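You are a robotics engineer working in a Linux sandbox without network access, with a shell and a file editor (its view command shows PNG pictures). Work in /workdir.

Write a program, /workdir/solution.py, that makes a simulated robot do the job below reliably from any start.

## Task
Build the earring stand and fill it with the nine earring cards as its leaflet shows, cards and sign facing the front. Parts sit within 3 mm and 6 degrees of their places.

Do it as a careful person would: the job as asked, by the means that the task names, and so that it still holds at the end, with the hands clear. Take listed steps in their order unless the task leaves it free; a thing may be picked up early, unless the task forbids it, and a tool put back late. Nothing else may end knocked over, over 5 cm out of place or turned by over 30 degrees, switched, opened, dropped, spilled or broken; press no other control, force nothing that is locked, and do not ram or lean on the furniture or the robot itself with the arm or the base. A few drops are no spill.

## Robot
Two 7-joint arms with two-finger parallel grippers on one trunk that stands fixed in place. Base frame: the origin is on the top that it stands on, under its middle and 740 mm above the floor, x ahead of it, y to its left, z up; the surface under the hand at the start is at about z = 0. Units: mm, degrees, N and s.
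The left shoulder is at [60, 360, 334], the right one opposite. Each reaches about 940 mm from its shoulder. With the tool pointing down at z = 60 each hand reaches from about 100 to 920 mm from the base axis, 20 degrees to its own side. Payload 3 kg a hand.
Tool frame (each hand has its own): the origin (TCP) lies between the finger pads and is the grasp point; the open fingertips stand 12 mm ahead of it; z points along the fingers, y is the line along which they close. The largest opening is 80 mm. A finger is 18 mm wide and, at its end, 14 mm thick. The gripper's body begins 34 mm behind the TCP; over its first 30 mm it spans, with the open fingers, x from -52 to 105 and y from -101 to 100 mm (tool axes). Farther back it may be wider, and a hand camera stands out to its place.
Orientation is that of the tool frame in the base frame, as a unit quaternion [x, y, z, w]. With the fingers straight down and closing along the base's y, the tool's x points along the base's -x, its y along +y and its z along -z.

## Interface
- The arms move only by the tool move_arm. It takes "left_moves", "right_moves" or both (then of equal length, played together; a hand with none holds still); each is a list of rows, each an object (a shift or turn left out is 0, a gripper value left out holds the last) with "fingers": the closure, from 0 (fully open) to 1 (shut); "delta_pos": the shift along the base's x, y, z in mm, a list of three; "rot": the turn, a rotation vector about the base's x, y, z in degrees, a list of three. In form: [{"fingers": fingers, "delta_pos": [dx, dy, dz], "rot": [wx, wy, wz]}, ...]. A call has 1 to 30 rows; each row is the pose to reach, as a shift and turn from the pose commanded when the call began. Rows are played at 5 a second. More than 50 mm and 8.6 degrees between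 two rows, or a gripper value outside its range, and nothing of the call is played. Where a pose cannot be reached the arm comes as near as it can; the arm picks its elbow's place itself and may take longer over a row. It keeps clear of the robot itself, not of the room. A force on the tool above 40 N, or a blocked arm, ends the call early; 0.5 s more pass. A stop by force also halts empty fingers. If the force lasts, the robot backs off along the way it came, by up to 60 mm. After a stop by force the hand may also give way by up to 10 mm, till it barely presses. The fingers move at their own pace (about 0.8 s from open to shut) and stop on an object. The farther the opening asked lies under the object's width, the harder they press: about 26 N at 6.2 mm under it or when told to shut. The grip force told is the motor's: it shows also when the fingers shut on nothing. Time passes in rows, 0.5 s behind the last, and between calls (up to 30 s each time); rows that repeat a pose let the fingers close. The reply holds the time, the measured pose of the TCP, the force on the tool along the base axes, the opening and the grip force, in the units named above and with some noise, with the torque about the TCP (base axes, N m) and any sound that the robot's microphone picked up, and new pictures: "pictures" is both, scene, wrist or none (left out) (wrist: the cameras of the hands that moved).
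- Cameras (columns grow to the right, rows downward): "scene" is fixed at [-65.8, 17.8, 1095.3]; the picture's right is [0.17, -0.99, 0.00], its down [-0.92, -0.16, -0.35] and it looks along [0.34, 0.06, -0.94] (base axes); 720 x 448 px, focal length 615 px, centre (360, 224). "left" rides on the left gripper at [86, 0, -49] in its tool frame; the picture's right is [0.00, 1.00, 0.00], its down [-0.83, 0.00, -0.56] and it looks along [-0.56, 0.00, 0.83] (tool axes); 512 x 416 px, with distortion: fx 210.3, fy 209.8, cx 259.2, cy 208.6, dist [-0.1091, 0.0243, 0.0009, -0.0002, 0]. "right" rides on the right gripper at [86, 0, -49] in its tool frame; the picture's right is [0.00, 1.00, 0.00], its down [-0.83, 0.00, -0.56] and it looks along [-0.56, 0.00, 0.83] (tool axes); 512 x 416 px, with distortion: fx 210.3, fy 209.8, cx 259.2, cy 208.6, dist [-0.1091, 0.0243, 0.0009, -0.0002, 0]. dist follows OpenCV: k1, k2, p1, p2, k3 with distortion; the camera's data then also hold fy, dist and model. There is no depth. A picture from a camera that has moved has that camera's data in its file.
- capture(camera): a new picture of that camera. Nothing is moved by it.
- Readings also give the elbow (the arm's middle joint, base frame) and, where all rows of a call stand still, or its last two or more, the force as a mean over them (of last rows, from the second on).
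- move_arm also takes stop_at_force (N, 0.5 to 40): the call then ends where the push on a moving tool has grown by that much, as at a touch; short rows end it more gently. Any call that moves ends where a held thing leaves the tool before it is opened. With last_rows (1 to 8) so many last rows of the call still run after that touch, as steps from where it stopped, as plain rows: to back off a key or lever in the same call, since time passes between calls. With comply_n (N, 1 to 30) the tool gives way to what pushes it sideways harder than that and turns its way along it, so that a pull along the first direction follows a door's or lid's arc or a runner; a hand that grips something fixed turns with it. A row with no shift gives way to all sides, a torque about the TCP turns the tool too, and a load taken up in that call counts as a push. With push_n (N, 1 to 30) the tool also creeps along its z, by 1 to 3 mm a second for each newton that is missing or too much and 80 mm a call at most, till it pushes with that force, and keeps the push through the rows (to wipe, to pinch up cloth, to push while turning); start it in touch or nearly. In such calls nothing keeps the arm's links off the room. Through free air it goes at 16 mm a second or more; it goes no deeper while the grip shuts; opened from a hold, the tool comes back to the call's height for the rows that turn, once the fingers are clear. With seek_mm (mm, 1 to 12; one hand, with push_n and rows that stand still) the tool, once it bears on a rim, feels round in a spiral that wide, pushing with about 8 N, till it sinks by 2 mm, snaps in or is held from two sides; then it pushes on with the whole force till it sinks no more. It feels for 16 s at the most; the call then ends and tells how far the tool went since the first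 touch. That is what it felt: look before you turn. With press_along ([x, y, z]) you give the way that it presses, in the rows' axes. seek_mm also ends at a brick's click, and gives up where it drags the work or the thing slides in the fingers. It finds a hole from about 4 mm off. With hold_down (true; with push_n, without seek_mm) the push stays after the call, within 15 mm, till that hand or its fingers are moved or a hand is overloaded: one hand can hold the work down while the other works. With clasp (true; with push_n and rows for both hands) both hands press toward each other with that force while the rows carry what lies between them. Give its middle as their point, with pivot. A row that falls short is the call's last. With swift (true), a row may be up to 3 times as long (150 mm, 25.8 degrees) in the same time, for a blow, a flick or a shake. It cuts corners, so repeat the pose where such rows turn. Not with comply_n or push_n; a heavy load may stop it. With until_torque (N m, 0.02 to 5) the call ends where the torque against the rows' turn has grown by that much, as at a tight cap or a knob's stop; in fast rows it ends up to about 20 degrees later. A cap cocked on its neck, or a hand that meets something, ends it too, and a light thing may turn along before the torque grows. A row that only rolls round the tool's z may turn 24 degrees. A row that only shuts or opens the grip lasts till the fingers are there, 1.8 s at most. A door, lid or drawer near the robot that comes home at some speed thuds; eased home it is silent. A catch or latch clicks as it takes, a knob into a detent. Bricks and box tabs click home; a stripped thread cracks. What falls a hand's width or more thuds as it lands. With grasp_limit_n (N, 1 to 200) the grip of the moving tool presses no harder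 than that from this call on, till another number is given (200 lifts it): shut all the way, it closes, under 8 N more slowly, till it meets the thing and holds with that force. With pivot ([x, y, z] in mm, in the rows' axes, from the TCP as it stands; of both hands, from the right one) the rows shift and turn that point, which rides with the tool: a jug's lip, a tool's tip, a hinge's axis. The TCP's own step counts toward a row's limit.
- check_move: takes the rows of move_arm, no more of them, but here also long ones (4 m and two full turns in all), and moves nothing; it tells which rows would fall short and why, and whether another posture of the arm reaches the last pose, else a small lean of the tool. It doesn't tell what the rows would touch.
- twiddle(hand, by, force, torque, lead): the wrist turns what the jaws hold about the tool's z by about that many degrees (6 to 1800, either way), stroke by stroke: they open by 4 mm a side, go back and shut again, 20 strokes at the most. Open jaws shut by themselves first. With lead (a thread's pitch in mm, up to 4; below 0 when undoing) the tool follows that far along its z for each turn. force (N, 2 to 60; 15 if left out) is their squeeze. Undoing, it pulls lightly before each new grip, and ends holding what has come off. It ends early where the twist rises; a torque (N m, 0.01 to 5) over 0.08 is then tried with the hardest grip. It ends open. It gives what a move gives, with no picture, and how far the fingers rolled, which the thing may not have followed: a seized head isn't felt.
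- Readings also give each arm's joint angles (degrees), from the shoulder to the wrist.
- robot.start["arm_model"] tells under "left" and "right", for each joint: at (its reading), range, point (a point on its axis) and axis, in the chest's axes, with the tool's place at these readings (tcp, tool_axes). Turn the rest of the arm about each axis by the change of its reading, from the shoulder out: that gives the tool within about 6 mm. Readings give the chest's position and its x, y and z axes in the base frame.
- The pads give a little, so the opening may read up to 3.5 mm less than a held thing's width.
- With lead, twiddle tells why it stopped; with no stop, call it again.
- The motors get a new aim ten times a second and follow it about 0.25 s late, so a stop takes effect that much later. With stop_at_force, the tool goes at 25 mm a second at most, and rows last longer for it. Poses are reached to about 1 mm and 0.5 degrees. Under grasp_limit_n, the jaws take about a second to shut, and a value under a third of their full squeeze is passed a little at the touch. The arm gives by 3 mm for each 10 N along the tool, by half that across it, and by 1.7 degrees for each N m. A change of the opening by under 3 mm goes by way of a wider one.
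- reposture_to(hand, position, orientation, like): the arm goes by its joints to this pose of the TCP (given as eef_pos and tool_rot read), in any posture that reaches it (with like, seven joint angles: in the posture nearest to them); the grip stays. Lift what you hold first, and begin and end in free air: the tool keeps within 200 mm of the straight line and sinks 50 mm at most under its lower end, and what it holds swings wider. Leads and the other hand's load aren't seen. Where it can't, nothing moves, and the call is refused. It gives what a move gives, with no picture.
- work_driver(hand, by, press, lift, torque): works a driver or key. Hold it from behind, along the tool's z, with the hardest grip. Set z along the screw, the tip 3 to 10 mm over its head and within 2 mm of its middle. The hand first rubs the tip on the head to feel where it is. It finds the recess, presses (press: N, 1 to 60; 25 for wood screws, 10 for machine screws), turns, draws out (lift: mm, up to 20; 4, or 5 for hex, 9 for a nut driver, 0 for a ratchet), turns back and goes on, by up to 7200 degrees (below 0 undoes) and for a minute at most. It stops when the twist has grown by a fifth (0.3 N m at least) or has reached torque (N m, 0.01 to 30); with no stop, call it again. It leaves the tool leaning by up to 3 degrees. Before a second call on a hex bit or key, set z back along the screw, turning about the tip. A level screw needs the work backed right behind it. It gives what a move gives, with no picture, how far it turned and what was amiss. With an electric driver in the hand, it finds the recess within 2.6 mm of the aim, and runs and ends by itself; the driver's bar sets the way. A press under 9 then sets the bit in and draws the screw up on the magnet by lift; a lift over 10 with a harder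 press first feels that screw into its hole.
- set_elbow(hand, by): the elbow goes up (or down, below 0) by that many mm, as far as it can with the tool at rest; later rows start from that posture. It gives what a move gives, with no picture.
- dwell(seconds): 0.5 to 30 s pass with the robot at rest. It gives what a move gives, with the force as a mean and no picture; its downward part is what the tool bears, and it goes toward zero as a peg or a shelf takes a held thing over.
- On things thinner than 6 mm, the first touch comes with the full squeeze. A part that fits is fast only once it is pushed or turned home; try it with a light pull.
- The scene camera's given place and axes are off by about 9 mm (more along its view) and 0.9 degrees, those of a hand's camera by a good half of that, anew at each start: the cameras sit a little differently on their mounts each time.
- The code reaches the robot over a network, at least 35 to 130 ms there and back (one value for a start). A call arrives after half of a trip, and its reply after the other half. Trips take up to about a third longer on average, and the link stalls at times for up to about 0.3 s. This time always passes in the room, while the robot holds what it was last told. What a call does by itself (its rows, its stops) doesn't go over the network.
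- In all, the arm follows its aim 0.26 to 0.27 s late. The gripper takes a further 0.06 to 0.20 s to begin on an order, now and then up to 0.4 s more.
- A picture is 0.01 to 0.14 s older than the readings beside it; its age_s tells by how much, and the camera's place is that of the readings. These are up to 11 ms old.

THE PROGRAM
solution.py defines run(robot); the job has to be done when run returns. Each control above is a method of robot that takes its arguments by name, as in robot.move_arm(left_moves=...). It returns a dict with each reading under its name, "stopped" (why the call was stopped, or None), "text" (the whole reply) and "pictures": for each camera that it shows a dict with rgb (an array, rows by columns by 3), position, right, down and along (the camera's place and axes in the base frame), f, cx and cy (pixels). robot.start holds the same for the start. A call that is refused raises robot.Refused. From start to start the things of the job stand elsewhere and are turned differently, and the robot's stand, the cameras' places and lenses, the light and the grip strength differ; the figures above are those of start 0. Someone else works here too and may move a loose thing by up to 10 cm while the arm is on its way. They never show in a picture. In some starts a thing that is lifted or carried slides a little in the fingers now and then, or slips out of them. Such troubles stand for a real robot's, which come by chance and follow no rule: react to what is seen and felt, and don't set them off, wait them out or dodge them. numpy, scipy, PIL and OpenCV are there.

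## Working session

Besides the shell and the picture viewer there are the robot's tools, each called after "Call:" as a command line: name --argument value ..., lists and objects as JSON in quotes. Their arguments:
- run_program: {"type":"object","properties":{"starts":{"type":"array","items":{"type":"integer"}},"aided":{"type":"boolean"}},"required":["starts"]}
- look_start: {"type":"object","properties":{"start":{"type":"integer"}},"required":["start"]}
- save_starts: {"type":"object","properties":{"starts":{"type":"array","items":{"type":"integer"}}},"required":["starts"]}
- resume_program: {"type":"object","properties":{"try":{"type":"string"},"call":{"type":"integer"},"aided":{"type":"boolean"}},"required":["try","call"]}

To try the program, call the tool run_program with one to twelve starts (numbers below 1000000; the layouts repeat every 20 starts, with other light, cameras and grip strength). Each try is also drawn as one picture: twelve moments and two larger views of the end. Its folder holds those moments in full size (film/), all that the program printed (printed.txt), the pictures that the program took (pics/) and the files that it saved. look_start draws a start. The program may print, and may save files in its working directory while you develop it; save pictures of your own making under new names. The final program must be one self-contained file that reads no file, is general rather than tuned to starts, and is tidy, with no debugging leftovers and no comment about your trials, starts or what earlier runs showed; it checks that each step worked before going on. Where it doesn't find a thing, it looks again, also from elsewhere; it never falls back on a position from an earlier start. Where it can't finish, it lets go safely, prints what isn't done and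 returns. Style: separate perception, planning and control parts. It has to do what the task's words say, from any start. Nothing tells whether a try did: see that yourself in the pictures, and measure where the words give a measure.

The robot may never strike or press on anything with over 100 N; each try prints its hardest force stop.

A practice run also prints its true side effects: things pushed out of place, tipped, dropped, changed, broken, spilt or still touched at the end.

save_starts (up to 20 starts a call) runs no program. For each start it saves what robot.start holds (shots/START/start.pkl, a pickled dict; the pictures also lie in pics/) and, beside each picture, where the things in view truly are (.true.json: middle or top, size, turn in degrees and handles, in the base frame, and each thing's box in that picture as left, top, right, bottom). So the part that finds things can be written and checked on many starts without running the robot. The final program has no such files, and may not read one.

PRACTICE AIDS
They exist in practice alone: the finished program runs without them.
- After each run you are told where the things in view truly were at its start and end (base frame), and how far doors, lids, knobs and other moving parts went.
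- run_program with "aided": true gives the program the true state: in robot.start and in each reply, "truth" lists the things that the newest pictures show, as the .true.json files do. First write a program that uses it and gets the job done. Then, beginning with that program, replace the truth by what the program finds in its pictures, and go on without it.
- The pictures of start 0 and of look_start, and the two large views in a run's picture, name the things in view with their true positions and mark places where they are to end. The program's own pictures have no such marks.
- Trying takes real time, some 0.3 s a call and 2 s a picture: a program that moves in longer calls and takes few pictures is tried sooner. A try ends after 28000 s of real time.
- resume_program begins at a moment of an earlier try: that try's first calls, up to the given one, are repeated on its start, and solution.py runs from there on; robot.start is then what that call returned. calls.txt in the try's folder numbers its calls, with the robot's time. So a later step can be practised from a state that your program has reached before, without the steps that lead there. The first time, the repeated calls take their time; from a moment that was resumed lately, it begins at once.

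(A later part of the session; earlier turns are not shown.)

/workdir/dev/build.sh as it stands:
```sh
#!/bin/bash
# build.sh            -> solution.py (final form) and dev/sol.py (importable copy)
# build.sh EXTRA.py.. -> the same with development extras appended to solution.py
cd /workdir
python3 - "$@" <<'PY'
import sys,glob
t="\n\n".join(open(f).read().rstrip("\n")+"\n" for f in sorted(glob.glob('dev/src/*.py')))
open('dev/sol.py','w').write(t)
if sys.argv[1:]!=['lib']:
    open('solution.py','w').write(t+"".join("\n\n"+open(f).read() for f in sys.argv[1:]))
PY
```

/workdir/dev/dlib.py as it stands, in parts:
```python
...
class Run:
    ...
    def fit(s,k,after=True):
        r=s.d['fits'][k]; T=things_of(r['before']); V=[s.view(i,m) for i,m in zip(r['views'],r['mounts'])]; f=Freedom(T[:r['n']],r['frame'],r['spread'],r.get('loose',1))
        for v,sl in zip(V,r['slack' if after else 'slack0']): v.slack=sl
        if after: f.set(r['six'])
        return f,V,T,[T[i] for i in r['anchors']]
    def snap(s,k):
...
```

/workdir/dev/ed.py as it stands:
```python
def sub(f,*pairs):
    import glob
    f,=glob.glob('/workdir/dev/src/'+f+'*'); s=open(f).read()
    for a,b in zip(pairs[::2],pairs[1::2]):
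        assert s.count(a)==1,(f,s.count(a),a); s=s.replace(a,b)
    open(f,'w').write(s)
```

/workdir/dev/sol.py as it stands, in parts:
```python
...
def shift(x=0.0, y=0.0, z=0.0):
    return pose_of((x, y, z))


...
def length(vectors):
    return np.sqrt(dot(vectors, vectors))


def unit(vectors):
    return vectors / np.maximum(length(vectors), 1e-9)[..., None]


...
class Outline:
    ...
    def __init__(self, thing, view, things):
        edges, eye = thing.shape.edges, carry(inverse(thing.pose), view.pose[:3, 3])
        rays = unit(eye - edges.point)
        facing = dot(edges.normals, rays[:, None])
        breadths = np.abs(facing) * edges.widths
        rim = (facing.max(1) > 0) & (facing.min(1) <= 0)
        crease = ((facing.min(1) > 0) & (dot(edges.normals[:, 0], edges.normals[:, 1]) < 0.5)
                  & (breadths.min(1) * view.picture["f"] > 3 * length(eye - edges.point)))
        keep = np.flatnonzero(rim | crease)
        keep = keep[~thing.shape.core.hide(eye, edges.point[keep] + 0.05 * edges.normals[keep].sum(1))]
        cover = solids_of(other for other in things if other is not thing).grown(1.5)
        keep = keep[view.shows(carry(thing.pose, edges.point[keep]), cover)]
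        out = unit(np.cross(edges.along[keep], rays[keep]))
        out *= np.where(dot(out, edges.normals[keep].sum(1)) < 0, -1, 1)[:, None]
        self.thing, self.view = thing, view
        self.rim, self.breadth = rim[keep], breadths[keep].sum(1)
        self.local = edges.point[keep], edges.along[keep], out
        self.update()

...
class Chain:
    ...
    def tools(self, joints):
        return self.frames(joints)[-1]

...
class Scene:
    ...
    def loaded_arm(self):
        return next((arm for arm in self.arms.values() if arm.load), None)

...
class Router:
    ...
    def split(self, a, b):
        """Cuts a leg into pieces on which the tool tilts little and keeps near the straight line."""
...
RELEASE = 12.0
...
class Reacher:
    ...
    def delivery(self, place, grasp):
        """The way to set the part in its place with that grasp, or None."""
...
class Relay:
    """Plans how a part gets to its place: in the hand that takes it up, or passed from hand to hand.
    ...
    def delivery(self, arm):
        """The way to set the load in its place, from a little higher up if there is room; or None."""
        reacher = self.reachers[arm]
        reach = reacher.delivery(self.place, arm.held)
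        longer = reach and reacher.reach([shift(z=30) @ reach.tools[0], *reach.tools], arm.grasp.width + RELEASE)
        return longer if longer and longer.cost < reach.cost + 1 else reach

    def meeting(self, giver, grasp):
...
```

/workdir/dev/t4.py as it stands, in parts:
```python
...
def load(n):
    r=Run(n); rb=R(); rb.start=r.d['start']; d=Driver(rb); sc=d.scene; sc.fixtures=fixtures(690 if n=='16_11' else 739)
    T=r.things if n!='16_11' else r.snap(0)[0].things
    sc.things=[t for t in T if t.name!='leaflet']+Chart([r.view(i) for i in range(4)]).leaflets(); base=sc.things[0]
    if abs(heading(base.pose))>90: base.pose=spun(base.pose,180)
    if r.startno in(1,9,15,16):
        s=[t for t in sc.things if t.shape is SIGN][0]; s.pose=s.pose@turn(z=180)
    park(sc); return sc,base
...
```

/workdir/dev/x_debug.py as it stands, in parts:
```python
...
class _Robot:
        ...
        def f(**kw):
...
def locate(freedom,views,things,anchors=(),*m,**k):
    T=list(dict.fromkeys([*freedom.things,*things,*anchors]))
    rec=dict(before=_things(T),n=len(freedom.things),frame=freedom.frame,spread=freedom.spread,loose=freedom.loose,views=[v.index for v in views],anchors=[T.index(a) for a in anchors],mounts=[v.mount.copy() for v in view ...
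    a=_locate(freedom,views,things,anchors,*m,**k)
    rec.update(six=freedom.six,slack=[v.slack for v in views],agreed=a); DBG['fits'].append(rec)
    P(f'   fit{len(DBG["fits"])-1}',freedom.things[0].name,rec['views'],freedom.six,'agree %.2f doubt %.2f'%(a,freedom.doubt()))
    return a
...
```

View /workdir/view/a.png

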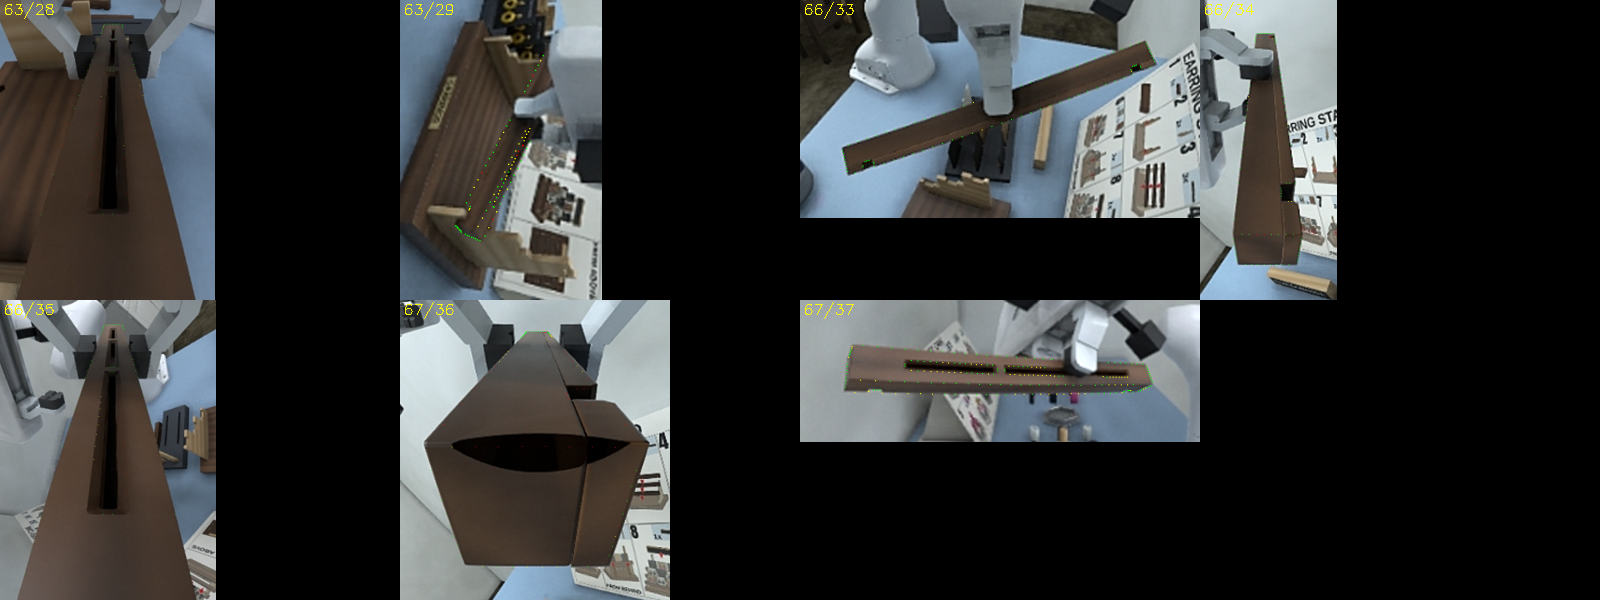

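```bash
cd /workdir && n=$(grep -n "== middle card on the middle" runs/031_start52/dbg.txt | head -1 | cut -d: -f1); sed -n "$((n+1)),$((n+30))p" runs/031_start52/dbg.txt | grep -v flips| cut -c1-140; dev/py - <<'E'
from ed import sub
sub('21','''        keep = np.flatnonzero(rim | crease)
''','''        keep = np.flatnonzero((rim | crease) & (distances > 40))
''','''        rays = unit(eye - edges.point)
''','''        rays, distances = unit(eye - edges.point), length(eye - edges.point)
''','3 * length(eye - edges.point)','3 * distances')
sub('34','''        """The way to set the load in its place, from a little higher up if there is room; or None."""
        reacher = self.reachers[arm]
        reach = reacher.delivery(self.place, arm.held)
        longer = reach and reacher.reach([shift(z=30) @ reach.tools[0], *reach.tools], arm.grasp.width + RELEASE)
        return longer if longer and longer.cost < reach.cost + 1 else reach
''','''        """The way to set the load in its place, or None. If there is room, it begins so high up
        that even a load that has turned in the fingers is above the stand."""
        reacher = self.reachers[arm]
        reach = reacher.delivery(self.place, arm.held)
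        for lift in (15 + 0.65 * self.part.shape.size[2], 25) if reach else ():
            longer = reacher.reach([shift(z=lift) @ reach.tools[0], *reach.tools], arm.grasp.width + RELEASE)
            if longer and longer.cost < reach.cost + 1:
                return longer
        return reach
''')
E
dev/build.sh dev/x_debug.py dev/x_job.py; dev/py - <<'E'
from dlib import *
r=Run('31_48'); f,V,T,A=r.fit(67,False); print(locate(f,V,T,A,(0,2)),f.six)
r=Run('31_52')
for l in open(r.dir+'/dbg.txt'):
    if l.startswith(' DELIVER'):
        sc,_,p=r.snap(int(l.split()[-1])); a=sc.loaded_arm(); x=Relay(sc,a.load,p).delivery(a); print(a.load.name[-4:],round(x.tools[0][2,3]-x.tools[-2][2,3]),end='; ')
E
```

```text
 FETCH hoop card [208.85 618.64 5. ] left grasp [0. 0. 67.] [0. -0.36 -0.93] w1.5 r0 cost 0.2 [-51. 4. -11. 161. 17. 36. 11.] call 620 t 100
 fit108 card block [77] [-0.12 0.07 0. -0. -0. -0.4 ] agree 0.88 doubt 0.79
 glide 635 l togo [-0.37 0.23 0.2 ] off [0.37 -0.23 -0.2 ] [-0.09 0.08 0.07] F [0.1, 0.7, 0.7] w 21.3
 glide 636 l togo [-0.08 0.14 -0.4 ] off [0.08 -0.14 0.4 ] [-0.09 0.08 0.07] F [0.1, 0.8, 0.5] w 21.3
 grip 1.4 F [0.1, 0.5, 0.3] [-0.01, -0.01, -0.04]
 DELIVER left 3 cost 5.9 [-67. -37. 47. 167. 48. 67. 31.] call 638 t 1034 snap 39
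 glide 641 l togo [0.33 -0.16 0.87] off [-0.33 0.16 -0.87] [-0.11 -0.09 0.14] F [-0.2, -0.8, 0.0] w 1.4
 NOVIEW right snap 40
 fit109 base [78, 79] [0.5 -0.53 0. -0. 0. 0. ] agree 0.87 doubt 0.55
 fit110 rail [78, 79] [0.05 -0.29 0.11 0.12 0.18 0.13] agree 0.77 doubt 1.19
 fit111 hoop card [78, 79] [0.32 -0.12 0.28 0.32 0.16 0.01] agree 0.72 doubt 1.04
 glide 648 l togo [0.57 -0.05 0.11] off [-0.57 0.05 -0.11] [0.15 0.1 0.12] F [0.7, 1.0, 0.6] w 1.4
 glide 649 l togo [-0.36 0.55 -0.36] off [0.36 -0.55 0.36] [0.22 0.12 0.03] F [-0.3, 0.1, 0.0] w 1.4
 glide 650 l togo [0.64 -0.25 -0.06] off [-0.64 0.25 0.06] [0.22 0.12 0.03] F [1.1, -0.2, 0.3] w 1.4
 glide 651 l togo [0.01 0.15 -0.14] off [-0.01 -0.15 0.14] [0.08 0.15 0.1 ] F [0.5, -0.2, 0.2] w 1.4
 glide 652 l TOUCH togo [-0.66 -0.35 -4.22] off [-0.03 0.78 0.09] [0. 0. -0.] F [-0.2, 0.2, 1.4] w 1.4
 meanF l [-0.43 0.42 2.7 ]
 FEEL [-0.72 0.7 0. ]
 glide 657 l TOUCH togo [-0.56 -0.36 -3.62] off [0.03 0.69 0.06] [-0. -0. -0.] F [0.2, -0.1, 1.2] w 1.4
 meanF l [-0.22 0.2 3.07]
 FEEL [-0. 0. 0.]
 LOWER False h 2.2
 fit112 base [80, 81] [0.07 0.17 0. -0. 0. 0.01] agree 0.86 doubt 0.55
 fit113 rail [80, 81] [0.18 0.01 0.08 0.09 0.08 -0.1 ] agree 0.74 doubt 1.22
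 fit114 hoop card [80, 81] [0.44 -0.04 0.03 0.05 0.16 -0.01] agree 0.70 doubt 1.06
 glide 666 l togo [0.06 0.11 -0.38] off [-0.06 -0.11 0.38] [0.16 0.2 0.03] F [-0.1, 0.2, 0.4] w 1.4
 glide 667 l togo [-0.07 0.31 -0.15] off [0.07 -0.31 0.15] [0.16 0.32 0.08] F [0.3, 0.0, -0.5] w 1.4
 glide 668 l togo [0.33 -0.19 -0.15] off [-0.33 0.19 0.15] [0.15 0.16 0.1 ] F [0.0, 0.7, 0.9] w 1.4
0.5017151998335057 [0. 0. 0. 0. 0. 0.]
heek 25; heek 93; rail 27; rail 27; rail 27; rail 27; card 58; card 58; card 58; card 58; card 58; card 58; card 58; card 25; card 58; card 58; post 153; post 153; sign 38; 
```

```bash
cd /workdir && wc -l dev/src/*.py solution.py && cat dev/build.sh && ls runs | tail -5
```

```text
   190 dev/src/00_geometry.py
   172 dev/src/10_shapes.py
    94 dev/src/20_views.py
   221 dev/src/21_fit.py
   249 dev/src/22_find.py
   161 dev/src/30_kinematics.py
   192 dev/src/31_routes.py
   130 dev/src/32_grasps.py
    80 dev/src/33_places.py
   191 dev/src/34_transfers.py
   183 dev/src/40_control.py
   160 dev/src/50_survey.py
   234 dev/src/51_build.py
  2393 solution.py
  4650 total
#!/bin/bash
# build.sh            -> solution.py (final form) and dev/sol.py (importable copy)
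# build.sh EXTRA.py.. -> the same with development extras appended to solution.py
cd /workdir
python3 - "$@" <<'PY'
import sys,glob
t="\n\n".join(open(f).read().rstrip("\n")+"\n" for f in sorted(glob.glob('dev/src/*.py')))
open('dev/sol.py','w').write(t)
if sys.argv[1:]!=['lib']:
    open('solution.py','w').write(t+"".join("\n\n"+open(f).read() for f in sys.argv[1:]))
PY
030_start56
030_start58
030_start59
031_start48
031_start52
```

```bash
cd /workdir && dev/build.sh dev/x_debug.py dev/x_job.py && wc -l solution.py && cat dev/x_job.py && df -h /workdir | tail -1
```

```text
2393 solution.py
def _pre(owner,name,show):
    f=getattr(owner,name)
    def g(*a,**k):
        show(*a,**k)
        try: return f(*a,**k)
        except Trouble as e:
            if not hasattr(e,'told'): e.told=1; P('TROUBLE in',name,e,'snap',snap('trouble'))
            raise
    setattr(owner,name,g)
def _g(g): return 'grasp %s %s w%g r%g'%(g.pose[:3,3],g.pose[:3,2],g.width,g.rock)
def _at(s): return 'call %d t %.0f snap %s'%(s.driver.robot.n,s.driver.robot.t,snap('at'))
_pre(Builder,'fill',lambda s,p:(DBG.update(place=p.name,builder=s),P('==',p.name,_at(s))))
_pre(Builder,'advance',lambda *a:0)
_pre(Builder,'inspect',lambda s:P('== inspect',_at(s)))
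_pre(Builder,'fetch',lambda s,t,a,g,r:P(' FETCH',t.name,t.pose[:3,3],a.hand,_g(g),'cost %.1f'%r.cost,r.postures[1].round(),_at(s)))
_pre(Builder,'hand_over',lambda s,a,g,gi,ta:P(' HANDOVER from',a.hand,_g(g),'at',gi.tools[1][:3,3],'cost %.1f %.1f'%(gi.cost,ta.cost),_at(s)))
_pre(Builder,'deliver',lambda s,a,p,r:P(' DELIVER',a.hand,len(r.tools),'cost %.1f'%r.cost,r.postures[1].round(),_at(s)))
_pre(Builder,'set_down',lambda s,a:P('NOTE set_down',a.hand,_at(s)))
_pre(Survey,'find_moved',lambda s,t:P('NOTE find_moved',t.name,t.middle,_at(s)))
_pre(Survey,'find_fallen',lambda s,t,*a:P('NOTE find_fallen',t.name,t.middle,_at(s)))
wrap(Survey,'find_fallen',lambda r,s,t,*a:P('NOTE found',t.name,t.middle.round(1),'x',t.pose[:3,0],'z',t.pose[:3,2],_at(s)))
wrap(Survey,'find_moved',lambda r,s,t,*a:P('NOTE found',t.name,t.middle.round(1),round(heading(t.pose))))
wrap(Builder,'lower',lambda r,s,a,p,o:P(' LOWER',r,'h %.1f'%p.height_of(a.load)))
wrap(Place,'holds',lambda r,s,t:P(' holds' if r else 'NOTE not seated',six_of(inverse(s.seat())@t.pose@s.turn_of(t))))
_flip=settle_flip
def settle_flip(t,views,things,margin=0.,**k):
    b=t.pose; ev=np.array([marking_evidence(t,b@f,views,things) for f in (shift(),*t.shape.flips)]); r=_flip(t,views,things,margin,**k)
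    if len(ev)>1: P('   flips' if b is t.pose else 'NOTE flipped',t.name,[v.index for v in views][-4:],ev)
    return r
def _glide(r,s,arm,goal,pace=12,guard=None,**k):
    if guard: P('  glide',s.robot.n,arm.hand[0],'TOUCH' if r else '','togo',(goal-arm.tool)[:3,3],'off',(arm.tool-arm.aim)[:3,3],six_of(arm.tool@inverse(arm.aim))[3:],'F',s.robot.last[arm.hand+'_wrist_force'],'w',arm.opening)
wrap(Driver,'glide',_glide)
wrap(Driver,'grip',lambda r,s,arm,p,g:P('  grip',arm.opening,'F',s.robot.last[arm.hand+'_wrist_force'],s.robot.last[arm.hand+'_torque']))
wrap(Router,'route',lambda r,s: r is None and P('  NOROUTE',s.ends[0].round(),s.ends[1].round().tolist(),'snap',snap('noroute')))
wrap(Driver,'aim_camera',lambda r,s,arm,*a,**k: r or P('  NOVIEW',arm.hand,'snap',snap('noview')))
wrap(Driver,'feel_slope',lambda r,s,arm:P('  FEEL',r))
_pre(Builder,'examine',lambda s,a,*p:p or P('NOTE examine',a.hand,_at(s)))
wrap(Driver,'rest',lambda r,s,*a:[P('  meanF',a.hand[0],a.force) for a in s.scene.arms.values() if length(a.force)>1.2])
run=debugged(run)
def _true(r,s,t,*a):
    T=[x for x in (DBG['truth'][-1][1] if DBG['truth'] else []) if all(w in x['name'] for w in t.name.split())]
    if T: x=min(T,key=lambda x:length(t.middle-x['centre'])); P('NOTE truly',x['centre'],x['yaw'],x['tilt'],'off %.0f'%length(t.middle-x['centre']))
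wrap(Survey,'find_fallen',_true)
wrap(Driver,'feel_seat',lambda r,s,arm:r or P('NOTE no seat felt',arm.force))
_pre(Survey,'look_over',lambda s,*a:P('NOTE look_over',_at(s)))
/dev/vda        252G  3.7G   78G   5% /
```

Call:
run_program --starts '[60,61,62,63,64,65,66,67,68,69]' --aided true

```text
start 60: the program ran to its end; ended at 1574 s after 973 calls; force stops 0; side effects: none; picture: runs/032_start60/film.png
truly, at the start (base frame, mm): stepped cheek middle [282.0, -97.0, 66.0], turned -85.0 degrees; sign post middle [381.0, -88.0, 112.0], turned -85.0 degrees; stepped cheek middle [285.0, -141.0, 66.0], turned -85.0 degrees; sign post middle [385.0, -132.0, 112.0], turned -85.0 degrees; slotted rail middle [346.0, -209.0, 10.0], turned -1.0 degrees; slotted rail middle [391.0, -254.0, 10.0], turned 2.0 degrees; slotted rail middle [287.0, -339.0, 10.0], turned 11.0 degrees; earring sign middle [428.0, 362.0, 18.0], turned -107.0 degrees; pink drop earring card middle [235.0, 308.0, 38.0], turned -87.0 degrees; daisy earring card middle [231.0, 367.0, 38.0], turned -87.0 degrees; pink drop earring card middle [279.0, 311.0, 38.0], turned -87.0 degrees; daisy earring card middle [276.0, 370.0, 38.0], turned -87.0 degrees; yellow hoop earring card middle [238.0, 249.0, 38.0], turned -87.0 degrees; daisy earring card middle [321.0, 372.0, 38.0], turned -87.0 degrees; yellow hoop earring card middle [283.0, 252.0, 38.0], turned -87.0 degrees; pink drop earring card middle [324.0, 313.0, 38.0], turned -87.0 degrees
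truly, at the end (base frame, mm): stepped cheek middle [322.0, -17.0, 66.0], turned -90.0 degrees; sign post middle [401.0, 140.0, 112.0], turned -60.0 degrees; stepped cheek middle [322.0, 177.0, 66.0], turned -90.0 degrees; sign post middle [401.0, 20.0, 112.0], turned -90.0 degrees; slotted rail middle [368.0, 80.0, 123.0], turned 90.0 degrees; slotted rail middle [321.0, 80.0, 89.0], turned 90.0 degrees; slotted rail middle [275.0, 80.0, 55.0], turned -90.0 degrees; earring sign middle [403.0, 81.0, 216.0], turned -90.0 degrees; pink drop earring card middle [364.0, 81.0, 155.0], turned -90.0 degrees; daisy earring card middle [317.0, 139.0, 121.0], turned -90.0 degrees; pink drop earring card middle [270.0, 21.0, 87.0], turned -90.0 degrees; daisy earring card middle [317.0, 22.0, 121.0], turned -90.0 degrees; yellow hoop earring card middle [364.0, 139.0, 155.0], turned -90.0 degrees; daisy earring card middle [270.0, 80.0, 87.0], turned -90.0 degrees; yellow hoop earring card middle [364.0, 22.0, 155.0], turned -90.0 degrees; pink drop earring card middle [270.0, 139.0, 87.0], turned -90.0 degrees
The stand is built and filled.

start 61: the program ran to its end; ended at 1401 s after 894 calls; force stops 0; side effects: none; picture: runs/032_start61/film.png
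truly, at the start (base frame, mm): stepped cheek middle [324.0, -238.0, 66.0], turned -100.0 degrees; sign post middle [422.0, -255.0, 112.0], turned -100.0 degrees; stepped cheek middle [316.0, -281.0, 66.0], turned -100.0 degrees; sign post middle [415.0, -298.0, 112.0], turned -100.0 degrees; slotted rail middle [381.0, -353.0, 10.0], turned 2.0 degrees; slotted rail middle [375.0, -408.0, 10.0], turned -9.0 degrees; slotted rail middle [319.0, -500.0, 10.0], turned -6.0 degrees; earring sign middle [420.0, 164.0, 18.0], turned 113.0 degrees; pink drop earring card middle [220.0, 181.0, 38.0], turned -92.0 degrees; daisy earring card middle [222.0, 240.0, 38.0], turned -92.0 degrees; pink drop earring card middle [265.0, 179.0, 38.0], turned -92.0 degrees; daisy earring card middle [267.0, 238.0, 38.0], turned -92.0 degrees; yellow hoop earring card middle [218.0, 122.0, 38.0], turned -92.0 degrees; daisy earring card middle [312.0, 237.0, 38.0], turned -92.0 degrees; yellow hoop earring card middle [263.0, 120.0, 38.0], turned -92.0 degrees; pink drop earring card middle [310.0, 178.0, 38.0], turned -92.0 degrees
truly, at the end (base frame, mm): stepped cheek middle [322.0, -167.0, 66.0], turned -90.0 degrees; sign post middle [423.0, -254.0, 112.0], turned -100.0 degrees; stepped cheek middle [322.0, 27.0, 66.0], turned -90.0 degrees; sign post middle [415.0, -298.0, 112.0], turned -100.0 degrees; slotted rail middle [368.0, -70.0, 123.0], turned 90.0 degrees; slotted rail middle [274.0, -70.0, 55.0], turned 90.0 degrees; slotted rail middle [321.0, -70.0, 89.0], turned 90.0 degrees; earring sign middle [420.0, 164.0, 18.0], turned 113.0 degrees; pink drop earring card middle [270.0, -10.0, 87.0], turned -90.0 degrees; daisy earring card middle [317.0, -129.0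, 121.0], turned -90.0 degrees; pink drop earring card middle [270.0, -128.0, 87.0], turned -90.0 degrees; daisy earring card middle [317.0, -12.0, 121.0], turned -90.0 degrees; yellow hoop earring card middle [317.0, -70.0, 121.0], turned -90.0 degrees; daisy earring card middle [276.0, -70.0, 87.0], turned -90.0 degrees; yellow hoop earring card middle [364.0, -12.0, 155.0], turned -90.0 degrees; pink drop earring card middle [364.0, -70.0, 155.0], turned -90.0 degrees
Stopping: the middle card on the bottom rail could not be set in
Not done: middle card on the bottom rail, left post, right post, sign

start 62: the program ran to its end; ended at 2016 s after 1267 calls; force stops 0; side effects: none; picture: runs/032_start62/film.png
truly, at the start (base frame, mm): stepped cheek middle [219.0, 249.0, 66.0], turned -86.0 degrees; sign post middle [319.0, 256.0, 112.0], turned -86.0 degrees; stepped cheek middle [222.0, 206.0, 66.0], turned -86.0 degrees; sign post middle [322.0, 212.0, 112.0], turned -86.0 degrees; slotted rail middle [370.0, 156.0, 10.0], turned 0.0 degrees; slotted rail middle [607.0, 181.0, 10.0], turned -20.0 degrees; slotted rail middle [317.0, 16.0, 10.0], turned -13.0 degrees; earring sign middle [381.0, 717.0, 18.0], turned -98.0 degrees; pink drop earring card middle [180.0, 690.0, 38.0], turned -76.0 degrees; daisy earring card middle [166.0, 747.0, 38.0], turned -76.0 degrees; pink drop earring card middle [223.0, 700.0, 38.0], turned -76.0 degrees; daisy earring card middle [209.0, 758.0, 38.0], turned -76.0 degrees; yellow hoop earring card middle [194.0, 632.0, 38.0], turned -76.0 degrees; daisy earring card middle [253.0, 769.0, 38.0], turned -76.0 degrees; yellow hoop earring card middle [237.0, 643.0, 38.0], turned -76.0 degrees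; pink drop earring card middle [267.0, 711.0, 38.0], turned -76.0 degrees
truly, at the end (base frame, mm): stepped cheek middle [321.0, 333.0, 66.0], turned -90.0 degrees; sign post middle [400.0, 370.0, 112.0], turned -59.0 degrees; stepped cheek middle [321.0, 527.0, 66.0], turned -90.0 degrees; sign post middle [399.0, 491.0, 112.0], turned -31.0 degrees; slotted rail middle [368.0, 431.0, 123.0], turned 90.0 degrees; slotted rail middle [274.0, 430.0, 55.0], turned 90.0 degrees; slotted rail middle [321.0, 430.0, 89.0], turned 90.0 degrees; earring sign middle [400.0, 431.0, 216.0], turned -90.0 degrees; pink drop earring card middle [269.0, 371.0, 87.0], turned -90.0 degrees; daisy earring card middle [316.0, 489.0, 121.0], turned -90.0 degrees; pink drop earring card middle [363.0, 431.0, 155.0], turned -90.0 degrees; daisy earring card middle [317.0, 371.0, 121.0], turned -90.0 degrees; yellow hoop earring card middle [363.0, 372.0, 155.0], turned -90.0 degrees; daisy earring card middle [269.0, 430.0, 87.0], turned -90.0 degrees; yellow hoop earring card middle [317.0, 430.0, 121.0], turned -90.0 degrees; pink drop earring card middle [269.0, 488.0, 87.0], turned -90.0 degrees
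left cheek: the left hand did not get through
The stand is built and filled.

start 63: the program ran to its end; ended at 1445 s after 893 calls; force stops 0; side effects: none; picture: runs/032_start63/film.png
truly, at the start (base frame, mm): stepped cheek middle [325.0, -94.0, 66.0], turned -86.0 degrees; sign post middle [425.0, -88.0, 112.0], turned -86.0 degrees; stepped cheek middle [328.0, -138.0, 66.0], turned -86.0 degrees; sign post middle [428.0, -132.0, 112.0], turned -86.0 degrees; slotted rail middle [242.0, -202.0, 10.0], turned 4.0 degrees; slotted rail middle [316.0, -250.0, 10.0], turned 0.0 degrees; slotted rail middle [312.0, -334.0, 10.0], turned -17.0 degrees; earring sign middle [448.0, 297.0, 18.0], turned -102.0 degrees; pink drop earring card middle [251.0, 337.0, 38.0], turned -102.0 degrees; daisy earring card middle [263.0, 394.0, 38.0], turned -102.0 degrees; pink drop earring card middle [295.0, 328.0, 38.0], turned -102.0 degrees; daisy earring card middle [307.0, 385.0, 38.0], turned -102.0 degrees; yellow hoop earring card middle [239.0, 279.0, 38.0], turned -102.0 degrees; daisy earring card middle [351.0, 376.0, 38.0], turned -102.0 degrees; yellow hoop earring card middle [283.0, 270.0, 38.0], turned -102.0 degrees; pink drop earring card middle [339.0, 319.0, 38.0], turned -102.0 degrees
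truly, at the end (base frame, mm): stepped cheek middle [322.0, 177.0, 66.0], turned -90.0 degrees; sign post middle [400.0, 20.0, 112.0], turned -90.0 degrees; stepped cheek middle [322.0, -17.0, 66.0], turned -90.0 degrees; sign post middle [400.0, 140.0, 112.0], turned -60.0 degrees; slotted rail middle [369.0, 80.0, 123.0], turned 90.0 degrees; slotted rail middle [274.0, 80.0, 55.0], turned 90.0 degrees; slotted rail middle [322.0, 80.0, 89.0], turned 90.0 degrees; earring sign middle [400.0, 81.0, 216.0], turned -90.0 degrees; pink drop earring card middle [270.0, 139.0, 87.0], turned -90.0 degrees; daisy earring card middle [317.0, 20.0, 121.0], turned -90.0 degrees; pink drop earring card middle [270.0, 22.0, 87.0], turned -90.0 degrees; daisy earring card middle [317.0, 139.0, 121.0], turned -90.0 degrees; yellow hoop earring card middle [364.0, 21.0, 155.0], turned -90.0 degrees; daisy earring card middle [270.0, 81.0, 87.0], turned -90.0 degrees; yellow hoop earring card middle [364.0, 139.0, 155.0], turned -90.0 degrees; pink drop earring card middle [364.0, 80.0, 155.0], turned -90.0 degrees
The stand is built and filled.

start 64: the program ran to its end; ended at 1508 s after 908 calls; force stops 0; side effects: none; picture: runs/032_start64/film.png
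truly, at the start (base frame, mm): stepped cheek middle [361.0, -244.0, 66.0], turned -96.0 degrees; sign post middle [460.0, -254.0, 112.0], turned -96.0 degrees; stepped cheek middle [356.0, -288.0, 66.0], turned -96.0 degrees; sign post middle [456.0, -298.0, 112.0], turned -96.0 degrees; slotted rail middle [363.0, -353.0, 10.0], turned 4.0 degrees; slotted rail middle [355.0, -396.0, 10.0], turned 0.0 degrees; slotted rail middle [269.0, -477.0, 10.0], turned 9.0 degrees; earring sign middle [418.0, 157.0, 18.0], turned -83.0 degrees; pink drop earring card middle [181.0, 209.0, 38.0], turned -113.0 degrees; daisy earring card middle [204.0, 264.0, 38.0], turned -113.0 degrees; pink drop earring card middle [222.0, 192.0, 38.0], turned -113.0 degrees; daisy earring card middle [245.0, 246.0, 38.0], turned -113.0 degrees; yellow hoop earring card middle [158.0, 155.0, 38.0], turned -113.0 degrees; daisy earring card middle [287.0, 228.0, 38.0], turned -113.0 degrees; yellow hoop earring card middle [199.0, 138.0, 38.0], turned -113.0 degrees; pink drop earring card middle [264.0, 174.0, 38.0], turned -113.0 degrees
truly, at the end (base frame, mm): stepped cheek middle [322.0, -167.0, 66.0], turned -90.0 degrees; sign post middle [400.0, -10.0, 112.0], turned -90.0 degrees; stepped cheek middle [322.0, 27.0, 66.0], turned -90.0 degrees; sign post middle [400.0, -130.0, 112.0], turned -60.0 degrees; slotted rail middle [322.0, -70.0, 89.0], turned 90.0 degrees; slotted rail middle [274.0, -70.0, 55.0], turned 90.0 degrees; slotted rail middle [368.0, -70.0, 123.0], turned 90.0 degrees; earring sign middle [400.0, -69.0, 216.0], turned -90.0 degrees; pink drop earring card middle [364.0, -69.0, 155.0], turned -90.0 degrees; daisy earring card middle [317.0, -11.0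, 121.0], turned -90.0 degrees; pink drop earring card middle [270.0, -129.0, 87.0], turned -90.0 degrees; daisy earring card middle [317.0, -129.0, 121.0], turned -90.0 degrees; yellow hoop earring card middle [364.0, -10.0, 155.0], turned -90.0 degrees; daisy earring card middle [270.0, -70.0, 87.0], turned -90.0 degrees; yellow hoop earring card middle [317.0, -70.0, 121.0], turned -90.0 degrees; pink drop earring card middle [270.0, -11.0, 87.0], turned -90.0 degrees
The stand is built and filled.

start 65: the program ran to its end; ended at 1889 s after 1196 calls; force stops 0; side effects: none; picture: runs/032_start65/film.png
truly, at the start (base frame, mm): stepped cheek middle [322.0, -245.0, 66.0], turned -92.0 degrees; sign post middle [422.0, -247.0, 112.0], turned -92.0 degrees; stepped cheek middle [321.0, -289.0, 66.0], turned -92.0 degrees; sign post middle [421.0, -291.0, 112.0], turned -92.0 degrees; slotted rail middle [382.0, -356.0, 10.0], turned -2.0 degrees; slotted rail middle [351.0, -403.0, 10.0], turned 1.0 degrees; slotted rail middle [393.0, -481.0, 10.0], turned 17.0 degrees; earring sign middle [407.0, 199.0, 18.0], turned -103.0 degrees; pink drop earring card middle [192.0, 205.0, 38.0], turned -87.0 degrees; daisy earring card middle [190.0, 264.0, 38.0], turned -87.0 degrees; pink drop earring card middle [237.0, 207.0, 38.0], turned -87.0 degrees; daisy earring card middle [235.0, 266.0, 38.0], turned -87.0 degrees; yellow hoop earring card middle [195.0, 146.0, 38.0], turned -87.0 degrees; daisy earring card middle [280.0, 268.0, 38.0], turned -87.0 degrees; yellow hoop earring card middle [240.0, 148.0, 38.0], turned -87.0 degrees; pink drop earring card middle [282.0, 209.0, 38.0], turned -87.0 degrees
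truly, at the end (base frame, mm): stepped cheek middle [322.0, -167.0, 66.0], turned -90.0 degrees; sign post middle [400.0, -130.0, 112.0], turned -90.0 degrees; stepped cheek middle [322.0, 27.0, 66.0], turned -90.0 degrees; sign post middle [400.0, -10.0, 112.0], turned 91.0 degrees; slotted rail middle [368.0, -70.0, 123.0], turned -90.0 degrees; slotted rail middle [321.0, -70.0, 89.0], turned 90.0 degrees; slotted rail middle [274.0, -70.0, 55.0], turned 90.0 degrees; earring sign middle [400.0, -70.0, 216.0], turned -90.0 degrees; pink drop earring card middle [364.0, -70.0, 155.0], turned -90.0 degrees; daisy earring card middle [317.0, -129.0, 121.0], turned -90.0 degrees; pink drop earring card middle [270.0, -11.0, 87.0], turned -90.0 degrees; daisy earring card middle [317.0, -11.0, 121.0], turned -90.0 degrees; yellow hoop earring card middle [317.0, -70.0, 121.0], turned -90.0 degrees; daisy earring card middle [270.0, -70.0, 87.0], turned -90.0 degrees; yellow hoop earring card middle [364.0, -130.0, 155.0], turned -90.0 degrees; pink drop earring card middle [270.0, -129.0, 87.0], turned -90.0 degrees
The stand is built and filled.

start 66: the program ran to its end; ended at 1603 s after 964 calls; force stops 0; side effects: none; picture: runs/032_start66/film.png
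truly, at the start (base frame, mm): stepped cheek middle [299.0, -186.0, 66.0], turned -59.0 degrees; sign post middle [385.0, -135.0, 112.0], turned -59.0 degrees; stepped cheek middle [322.0, -224.0, 66.0], turned -59.0 degrees; sign post middle [407.0, -173.0, 112.0], turned -59.0 degrees; slotted rail middle [338.0, -410.0, 10.0], turned 179.0 degrees; slotted rail middle [494.0, -202.0, 10.0], turned 103.0 degrees; slotted rail middle [267.0, -341.0, 10.0], turned -9.0 degrees; earring sign middle [456.0, 217.0, 18.0], turned -91.0 degrees; pink drop earring card middle [298.0, 301.0, 38.0], turned -86.0 degrees; daisy earring card middle [294.0, 360.0, 38.0], turned -86.0 degrees; pink drop earring card middle [343.0, 304.0, 38.0], turned -86.0 degrees; daisy earring card middle [339.0, 363.0, 38.0], turned -86.0 degrees; yellow hoop earring card middle [302.0, 242.0, 38.0], turned -86.0 degrees; daisy earring card middle [384.0, 366.0, 38.0], turned -86.0 degrees; yellow hoop earring card middle [347.0, 245.0, 38.0], turned -86.0 degrees; pink drop earring card middle [388.0, 307.0, 38.0], turned -86.0 degrees
truly, at the end (base frame, mm): stepped cheek middle [322.0, -67.0, 66.0], turned -90.0 degrees; sign post middle [400.0, 90.0, 112.0], turned -60.0 degrees; stepped cheek middle [322.0, 127.0, 66.0], turned -90.0 degrees; sign post middle [400.0, -30.0, 112.0], turned -60.0 degrees; slotted rail middle [368.0, 30.0, 123.0], turned -90.0 degrees; slotted rail middle [321.0, 30.0, 89.0], turned 90.0 degrees; slotted rail middle [275.0, 30.0, 55.0], turned 90.0 degrees; earring sign middle [401.0, 30.0, 216.0], turned -90.0 degrees; pink drop earring card middle [270.0, 89.0, 87.0], turned -90.0 degrees; daisy earring card middle [317.0, 89.0, 121.0], turned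 -90.0 degrees; pink drop earring card middle [270.0, -28.0, 87.0], turned -90.0 degrees; daisy earring card middle [317.0, -28.0, 121.0], turned -90.0 degrees; yellow hoop earring card middle [364.0, -29.0, 155.0], turned -90.0 degrees; daisy earring card middle [270.0, 30.0, 87.0], turned -90.0 degrees; yellow hoop earring card middle [317.0, 31.0, 121.0], turned -90.0 degrees; pink drop earring card middle [364.0, 30.0, 155.0], turned -90.0 degrees
The stand is built and filled.

start 67: the program ran to its end; ended at 1445 s after 855 calls; force stops 0; side effects: none; picture: runs/032_start67/film.png
truly, at the start (base frame, mm): stepped cheek middle [366.0, -134.0, 66.0], turned -88.0 degrees; sign post middle [466.0, -131.0, 112.0], turned -88.0 degrees; stepped cheek middle [368.0, -178.0, 66.0], turned -88.0 degrees; sign post middle [468.0, -175.0, 112.0], turned -88.0 degrees; slotted rail middle [359.0, -248.0, 10.0], turned 3.0 degrees; slotted rail middle [411.0, -308.0, 10.0], turned -170.0 degrees; slotted rail middle [309.0, -391.0, 10.0], turned -169.0 degrees; earring sign middle [460.0, 275.0, 18.0], turned -90.0 degrees; pink drop earring card middle [301.0, 330.0, 38.0], turned -104.0 degrees; daisy earring card middle [315.0, 388.0, 38.0], turned -104.0 degrees; pink drop earring card middle [344.0, 319.0, 38.0], turned -104.0 degrees; daisy earring card middle [359.0, 377.0, 38.0], turned -104.0 degrees; yellow hoop earring card middle [286.0, 273.0, 38.0], turned -104.0 degrees; daisy earring card middle [402.0, 366.0, 38.0], turned -104.0 degrees; yellow hoop earring card middle [330.0, 262.0, 38.0], turned -104.0 degrees; pink drop earring card middle [388.0, 308.0, 38.0], turned -104.0 degrees
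truly, at the end (base frame, mm): stepped cheek middle [322.0, 127.0, 66.0], turned -90.0 degrees; sign post middle [400.0, 90.0, 112.0], turned -90.0 degrees; stepped cheek middle [322.0, -67.0, 66.0], turned -90.0 degrees; sign post middle [400.0, -30.0, 112.0], turned -90.0 degrees; slotted rail middle [322.0, 30.0, 89.0], turned 90.0 degrees; slotted rail middle [275.0, 30.0, 55.0], turned -90.0 degrees; slotted rail middle [369.0, 30.0, 123.0], turned -90.0 degrees; earring sign middle [401.0, 30.0, 216.0], turned -90.0 degrees; pink drop earring card middle [270.0, -29.0, 87.0], turned -90.0 degrees; daisy earring card middle [317.0, -29.0, 121.0], turned -90.0 degrees; pink drop earring card middle [270.0, 89.0, 87.0], turned -90.0 degrees; daisy earring card middle [270.0, 30.0, 87.0], turned -90.0 degrees; yellow hoop earring card middle [364.0, 90.0, 155.0], turned -90.0 degrees; daisy earring card middle [317.0, 88.0, 121.0], turned -90.0 degrees; yellow hoop earring card middle [365.0, -28.0, 155.0], turned -90.0 degrees; pink drop earring card middle [364.0, 31.0, 155.0], turned -90.0 degrees
The stand is built and filled.

start 68: the program ran to its end; ended at 2028 s after 1253 calls; force stops 0; side effects: none; picture: runs/032_start68/film.png
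truly, at the start (base frame, mm): stepped cheek middle [281.0, -202.0, 66.0], turned -91.0 degrees; sign post middle [381.0, -203.0, 112.0], turned -91.0 degrees; stepped cheek middle [281.0, -246.0, 66.0], turned -91.0 degrees; sign post middle [381.0, -247.0, 112.0], turned -91.0 degrees; slotted rail middle [350.0, -298.0, 10.0], turned -3.0 degrees; slotted rail middle [236.0, -352.0, 10.0], turned 3.0 degrees; slotted rail middle [392.0, -427.0, 10.0], turned -18.0 degrees; earring sign middle [442.0, 261.0, 18.0], turned -87.0 degrees; pink drop earring card middle [275.0, 216.0, 38.0], turned -81.0 degrees; daisy earring card middle [266.0, 274.0, 38.0], turned -81.0 degrees; pink drop earring card middle [320.0, 223.0, 38.0], turned -81.0 degrees; daisy earring card middle [310.0, 281.0, 38.0], turned -81.0 degrees; yellow hoop earring card middle [285.0, 157.0, 38.0], turned -81.0 degrees; daisy earring card middle [355.0, 288.0, 38.0], turned -81.0 degrees; yellow hoop earring card middle [329.0, 165.0, 38.0], turned -81.0 degrees; pink drop earring card middle [364.0, 230.0, 38.0], turned -81.0 degrees
truly, at the end (base frame, mm): stepped cheek middle [322.0, -117.0, 66.0], turned -90.0 degrees; sign post middle [400.0, 40.0, 112.0], turned -90.0 degrees; stepped cheek middle [322.0, 77.0, 66.0], turned -90.0 degrees; sign post middle [400.0, -80.0, 112.0], turned -90.0 degrees; slotted rail middle [368.0, -20.0, 123.0], turned 90.0 degrees; slotted rail middle [274.0, -20.0, 55.0], turned -90.0 degrees; slotted rail middle [321.0, -20.0, 89.0], turned 90.0 degrees; earring sign middle [400.0, -19.0, 216.0], turned -90.0 degrees; pink drop earring card middle [270.0, 39.0, 87.0], turned -90.0 degrees; daisy earring card middle [317.0, 39.0, 121.0],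 turned -90.0 degrees; pink drop earring card middle [270.0, -79.0, 87.0], turned -90.0 degrees; daisy earring card middle [270.0, -20.0, 87.0], turned -90.0 degrees; yellow hoop earring card middle [364.0, 39.0, 155.0], turned -90.0 degrees; daisy earring card middle [317.0, -79.0, 121.0], turned -90.0 degrees; yellow hoop earring card middle [317.0, -20.0, 121.0], turned -90.0 degrees; pink drop earring card middle [364.0, -19.0, 155.0], turned -90.0 degrees
The stand is built and filled.

start 69: the program ran to its end; ended at 1581 s after 988 calls; force stops 0; side effects: none; picture: runs/032_start69/film.png
truly, at the start (base frame, mm): stepped cheek middle [301.0, -247.0, 66.0], turned -91.0 degrees; sign post middle [401.0, -248.0, 112.0], turned -91.0 degrees; stepped cheek middle [300.0, -291.0, 66.0], turned -91.0 degrees; sign post middle [400.0, -292.0, 112.0], turned -91.0 degrees; slotted rail middle [295.0, -345.0, 10.0], turned -6.0 degrees; slotted rail middle [355.0, -396.0, 10.0], turned 0.0 degrees; slotted rail middle [326.0, -478.0, 10.0], turned -23.0 degrees; earring sign middle [433.0, 207.0, 18.0], turned 115.0 degrees; pink drop earring card middle [196.0, 205.0, 38.0], turned -97.0 degrees; daisy earring card middle [203.0, 263.0, 38.0], turned -97.0 degrees; pink drop earring card middle [241.0, 199.0, 38.0], turned -97.0 degrees; daisy earring card middle [247.0, 258.0, 38.0], turned -97.0 degrees; yellow hoop earring card middle [189.0, 146.0, 38.0], turned -97.0 degrees; daisy earring card middle [292.0, 253.0, 38.0], turned -97.0 degrees; yellow hoop earring card middle [234.0, 141.0, 38.0], turned -97.0 degrees; pink drop earring card middle [285.0, 194.0, 38.0], turned -97.0 degrees
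truly, at the end (base frame, mm): stepped cheek middle [322.0, 27.0, 66.0], turned -90.0 degrees; sign post middle [400.0, -130.0, 112.0], turned -90.0 degrees; stepped cheek middle [322.0, -167.0, 66.0], turned -90.0 degrees; sign post middle [400.0, -10.0, 112.0], turned 60.0 degrees; slotted rail middle [321.0, -70.0, 89.0], turned 90.0 degrees; slotted rail middle [368.0, -70.0, 123.0], turned 90.0 degrees; slotted rail middle [274.0, -69.0, 55.0], turned 90.0 degrees; earring sign middle [401.0, -70.0, 216.0], turned -90.0 degrees; pink drop earring card middle [364.0, -70.0, 155.0], turned -90.0 degrees; daisy earring card middle [317.0, -11.0, 121.0], turned -90.0 degrees; pink drop earring card middle [270.0, -128.0, 87.0], turned -90.0 degrees; daisy earring card middle [317.0, -130.0, 121.0], turned -90.0 degrees; yellow hoop earring card middle [317.0, -70.0, 121.0], turned -90.0 degrees; daisy earring card middle [270.0, -69.0, 87.0], turned -90.0 degrees; yellow hoop earring card middle [364.0, -129.0, 155.0], turned -90.0 degrees; pink drop earring card middle [270.0, -10.0, 87.0], turned -90.0 degrees
The stand is built and filled.
```

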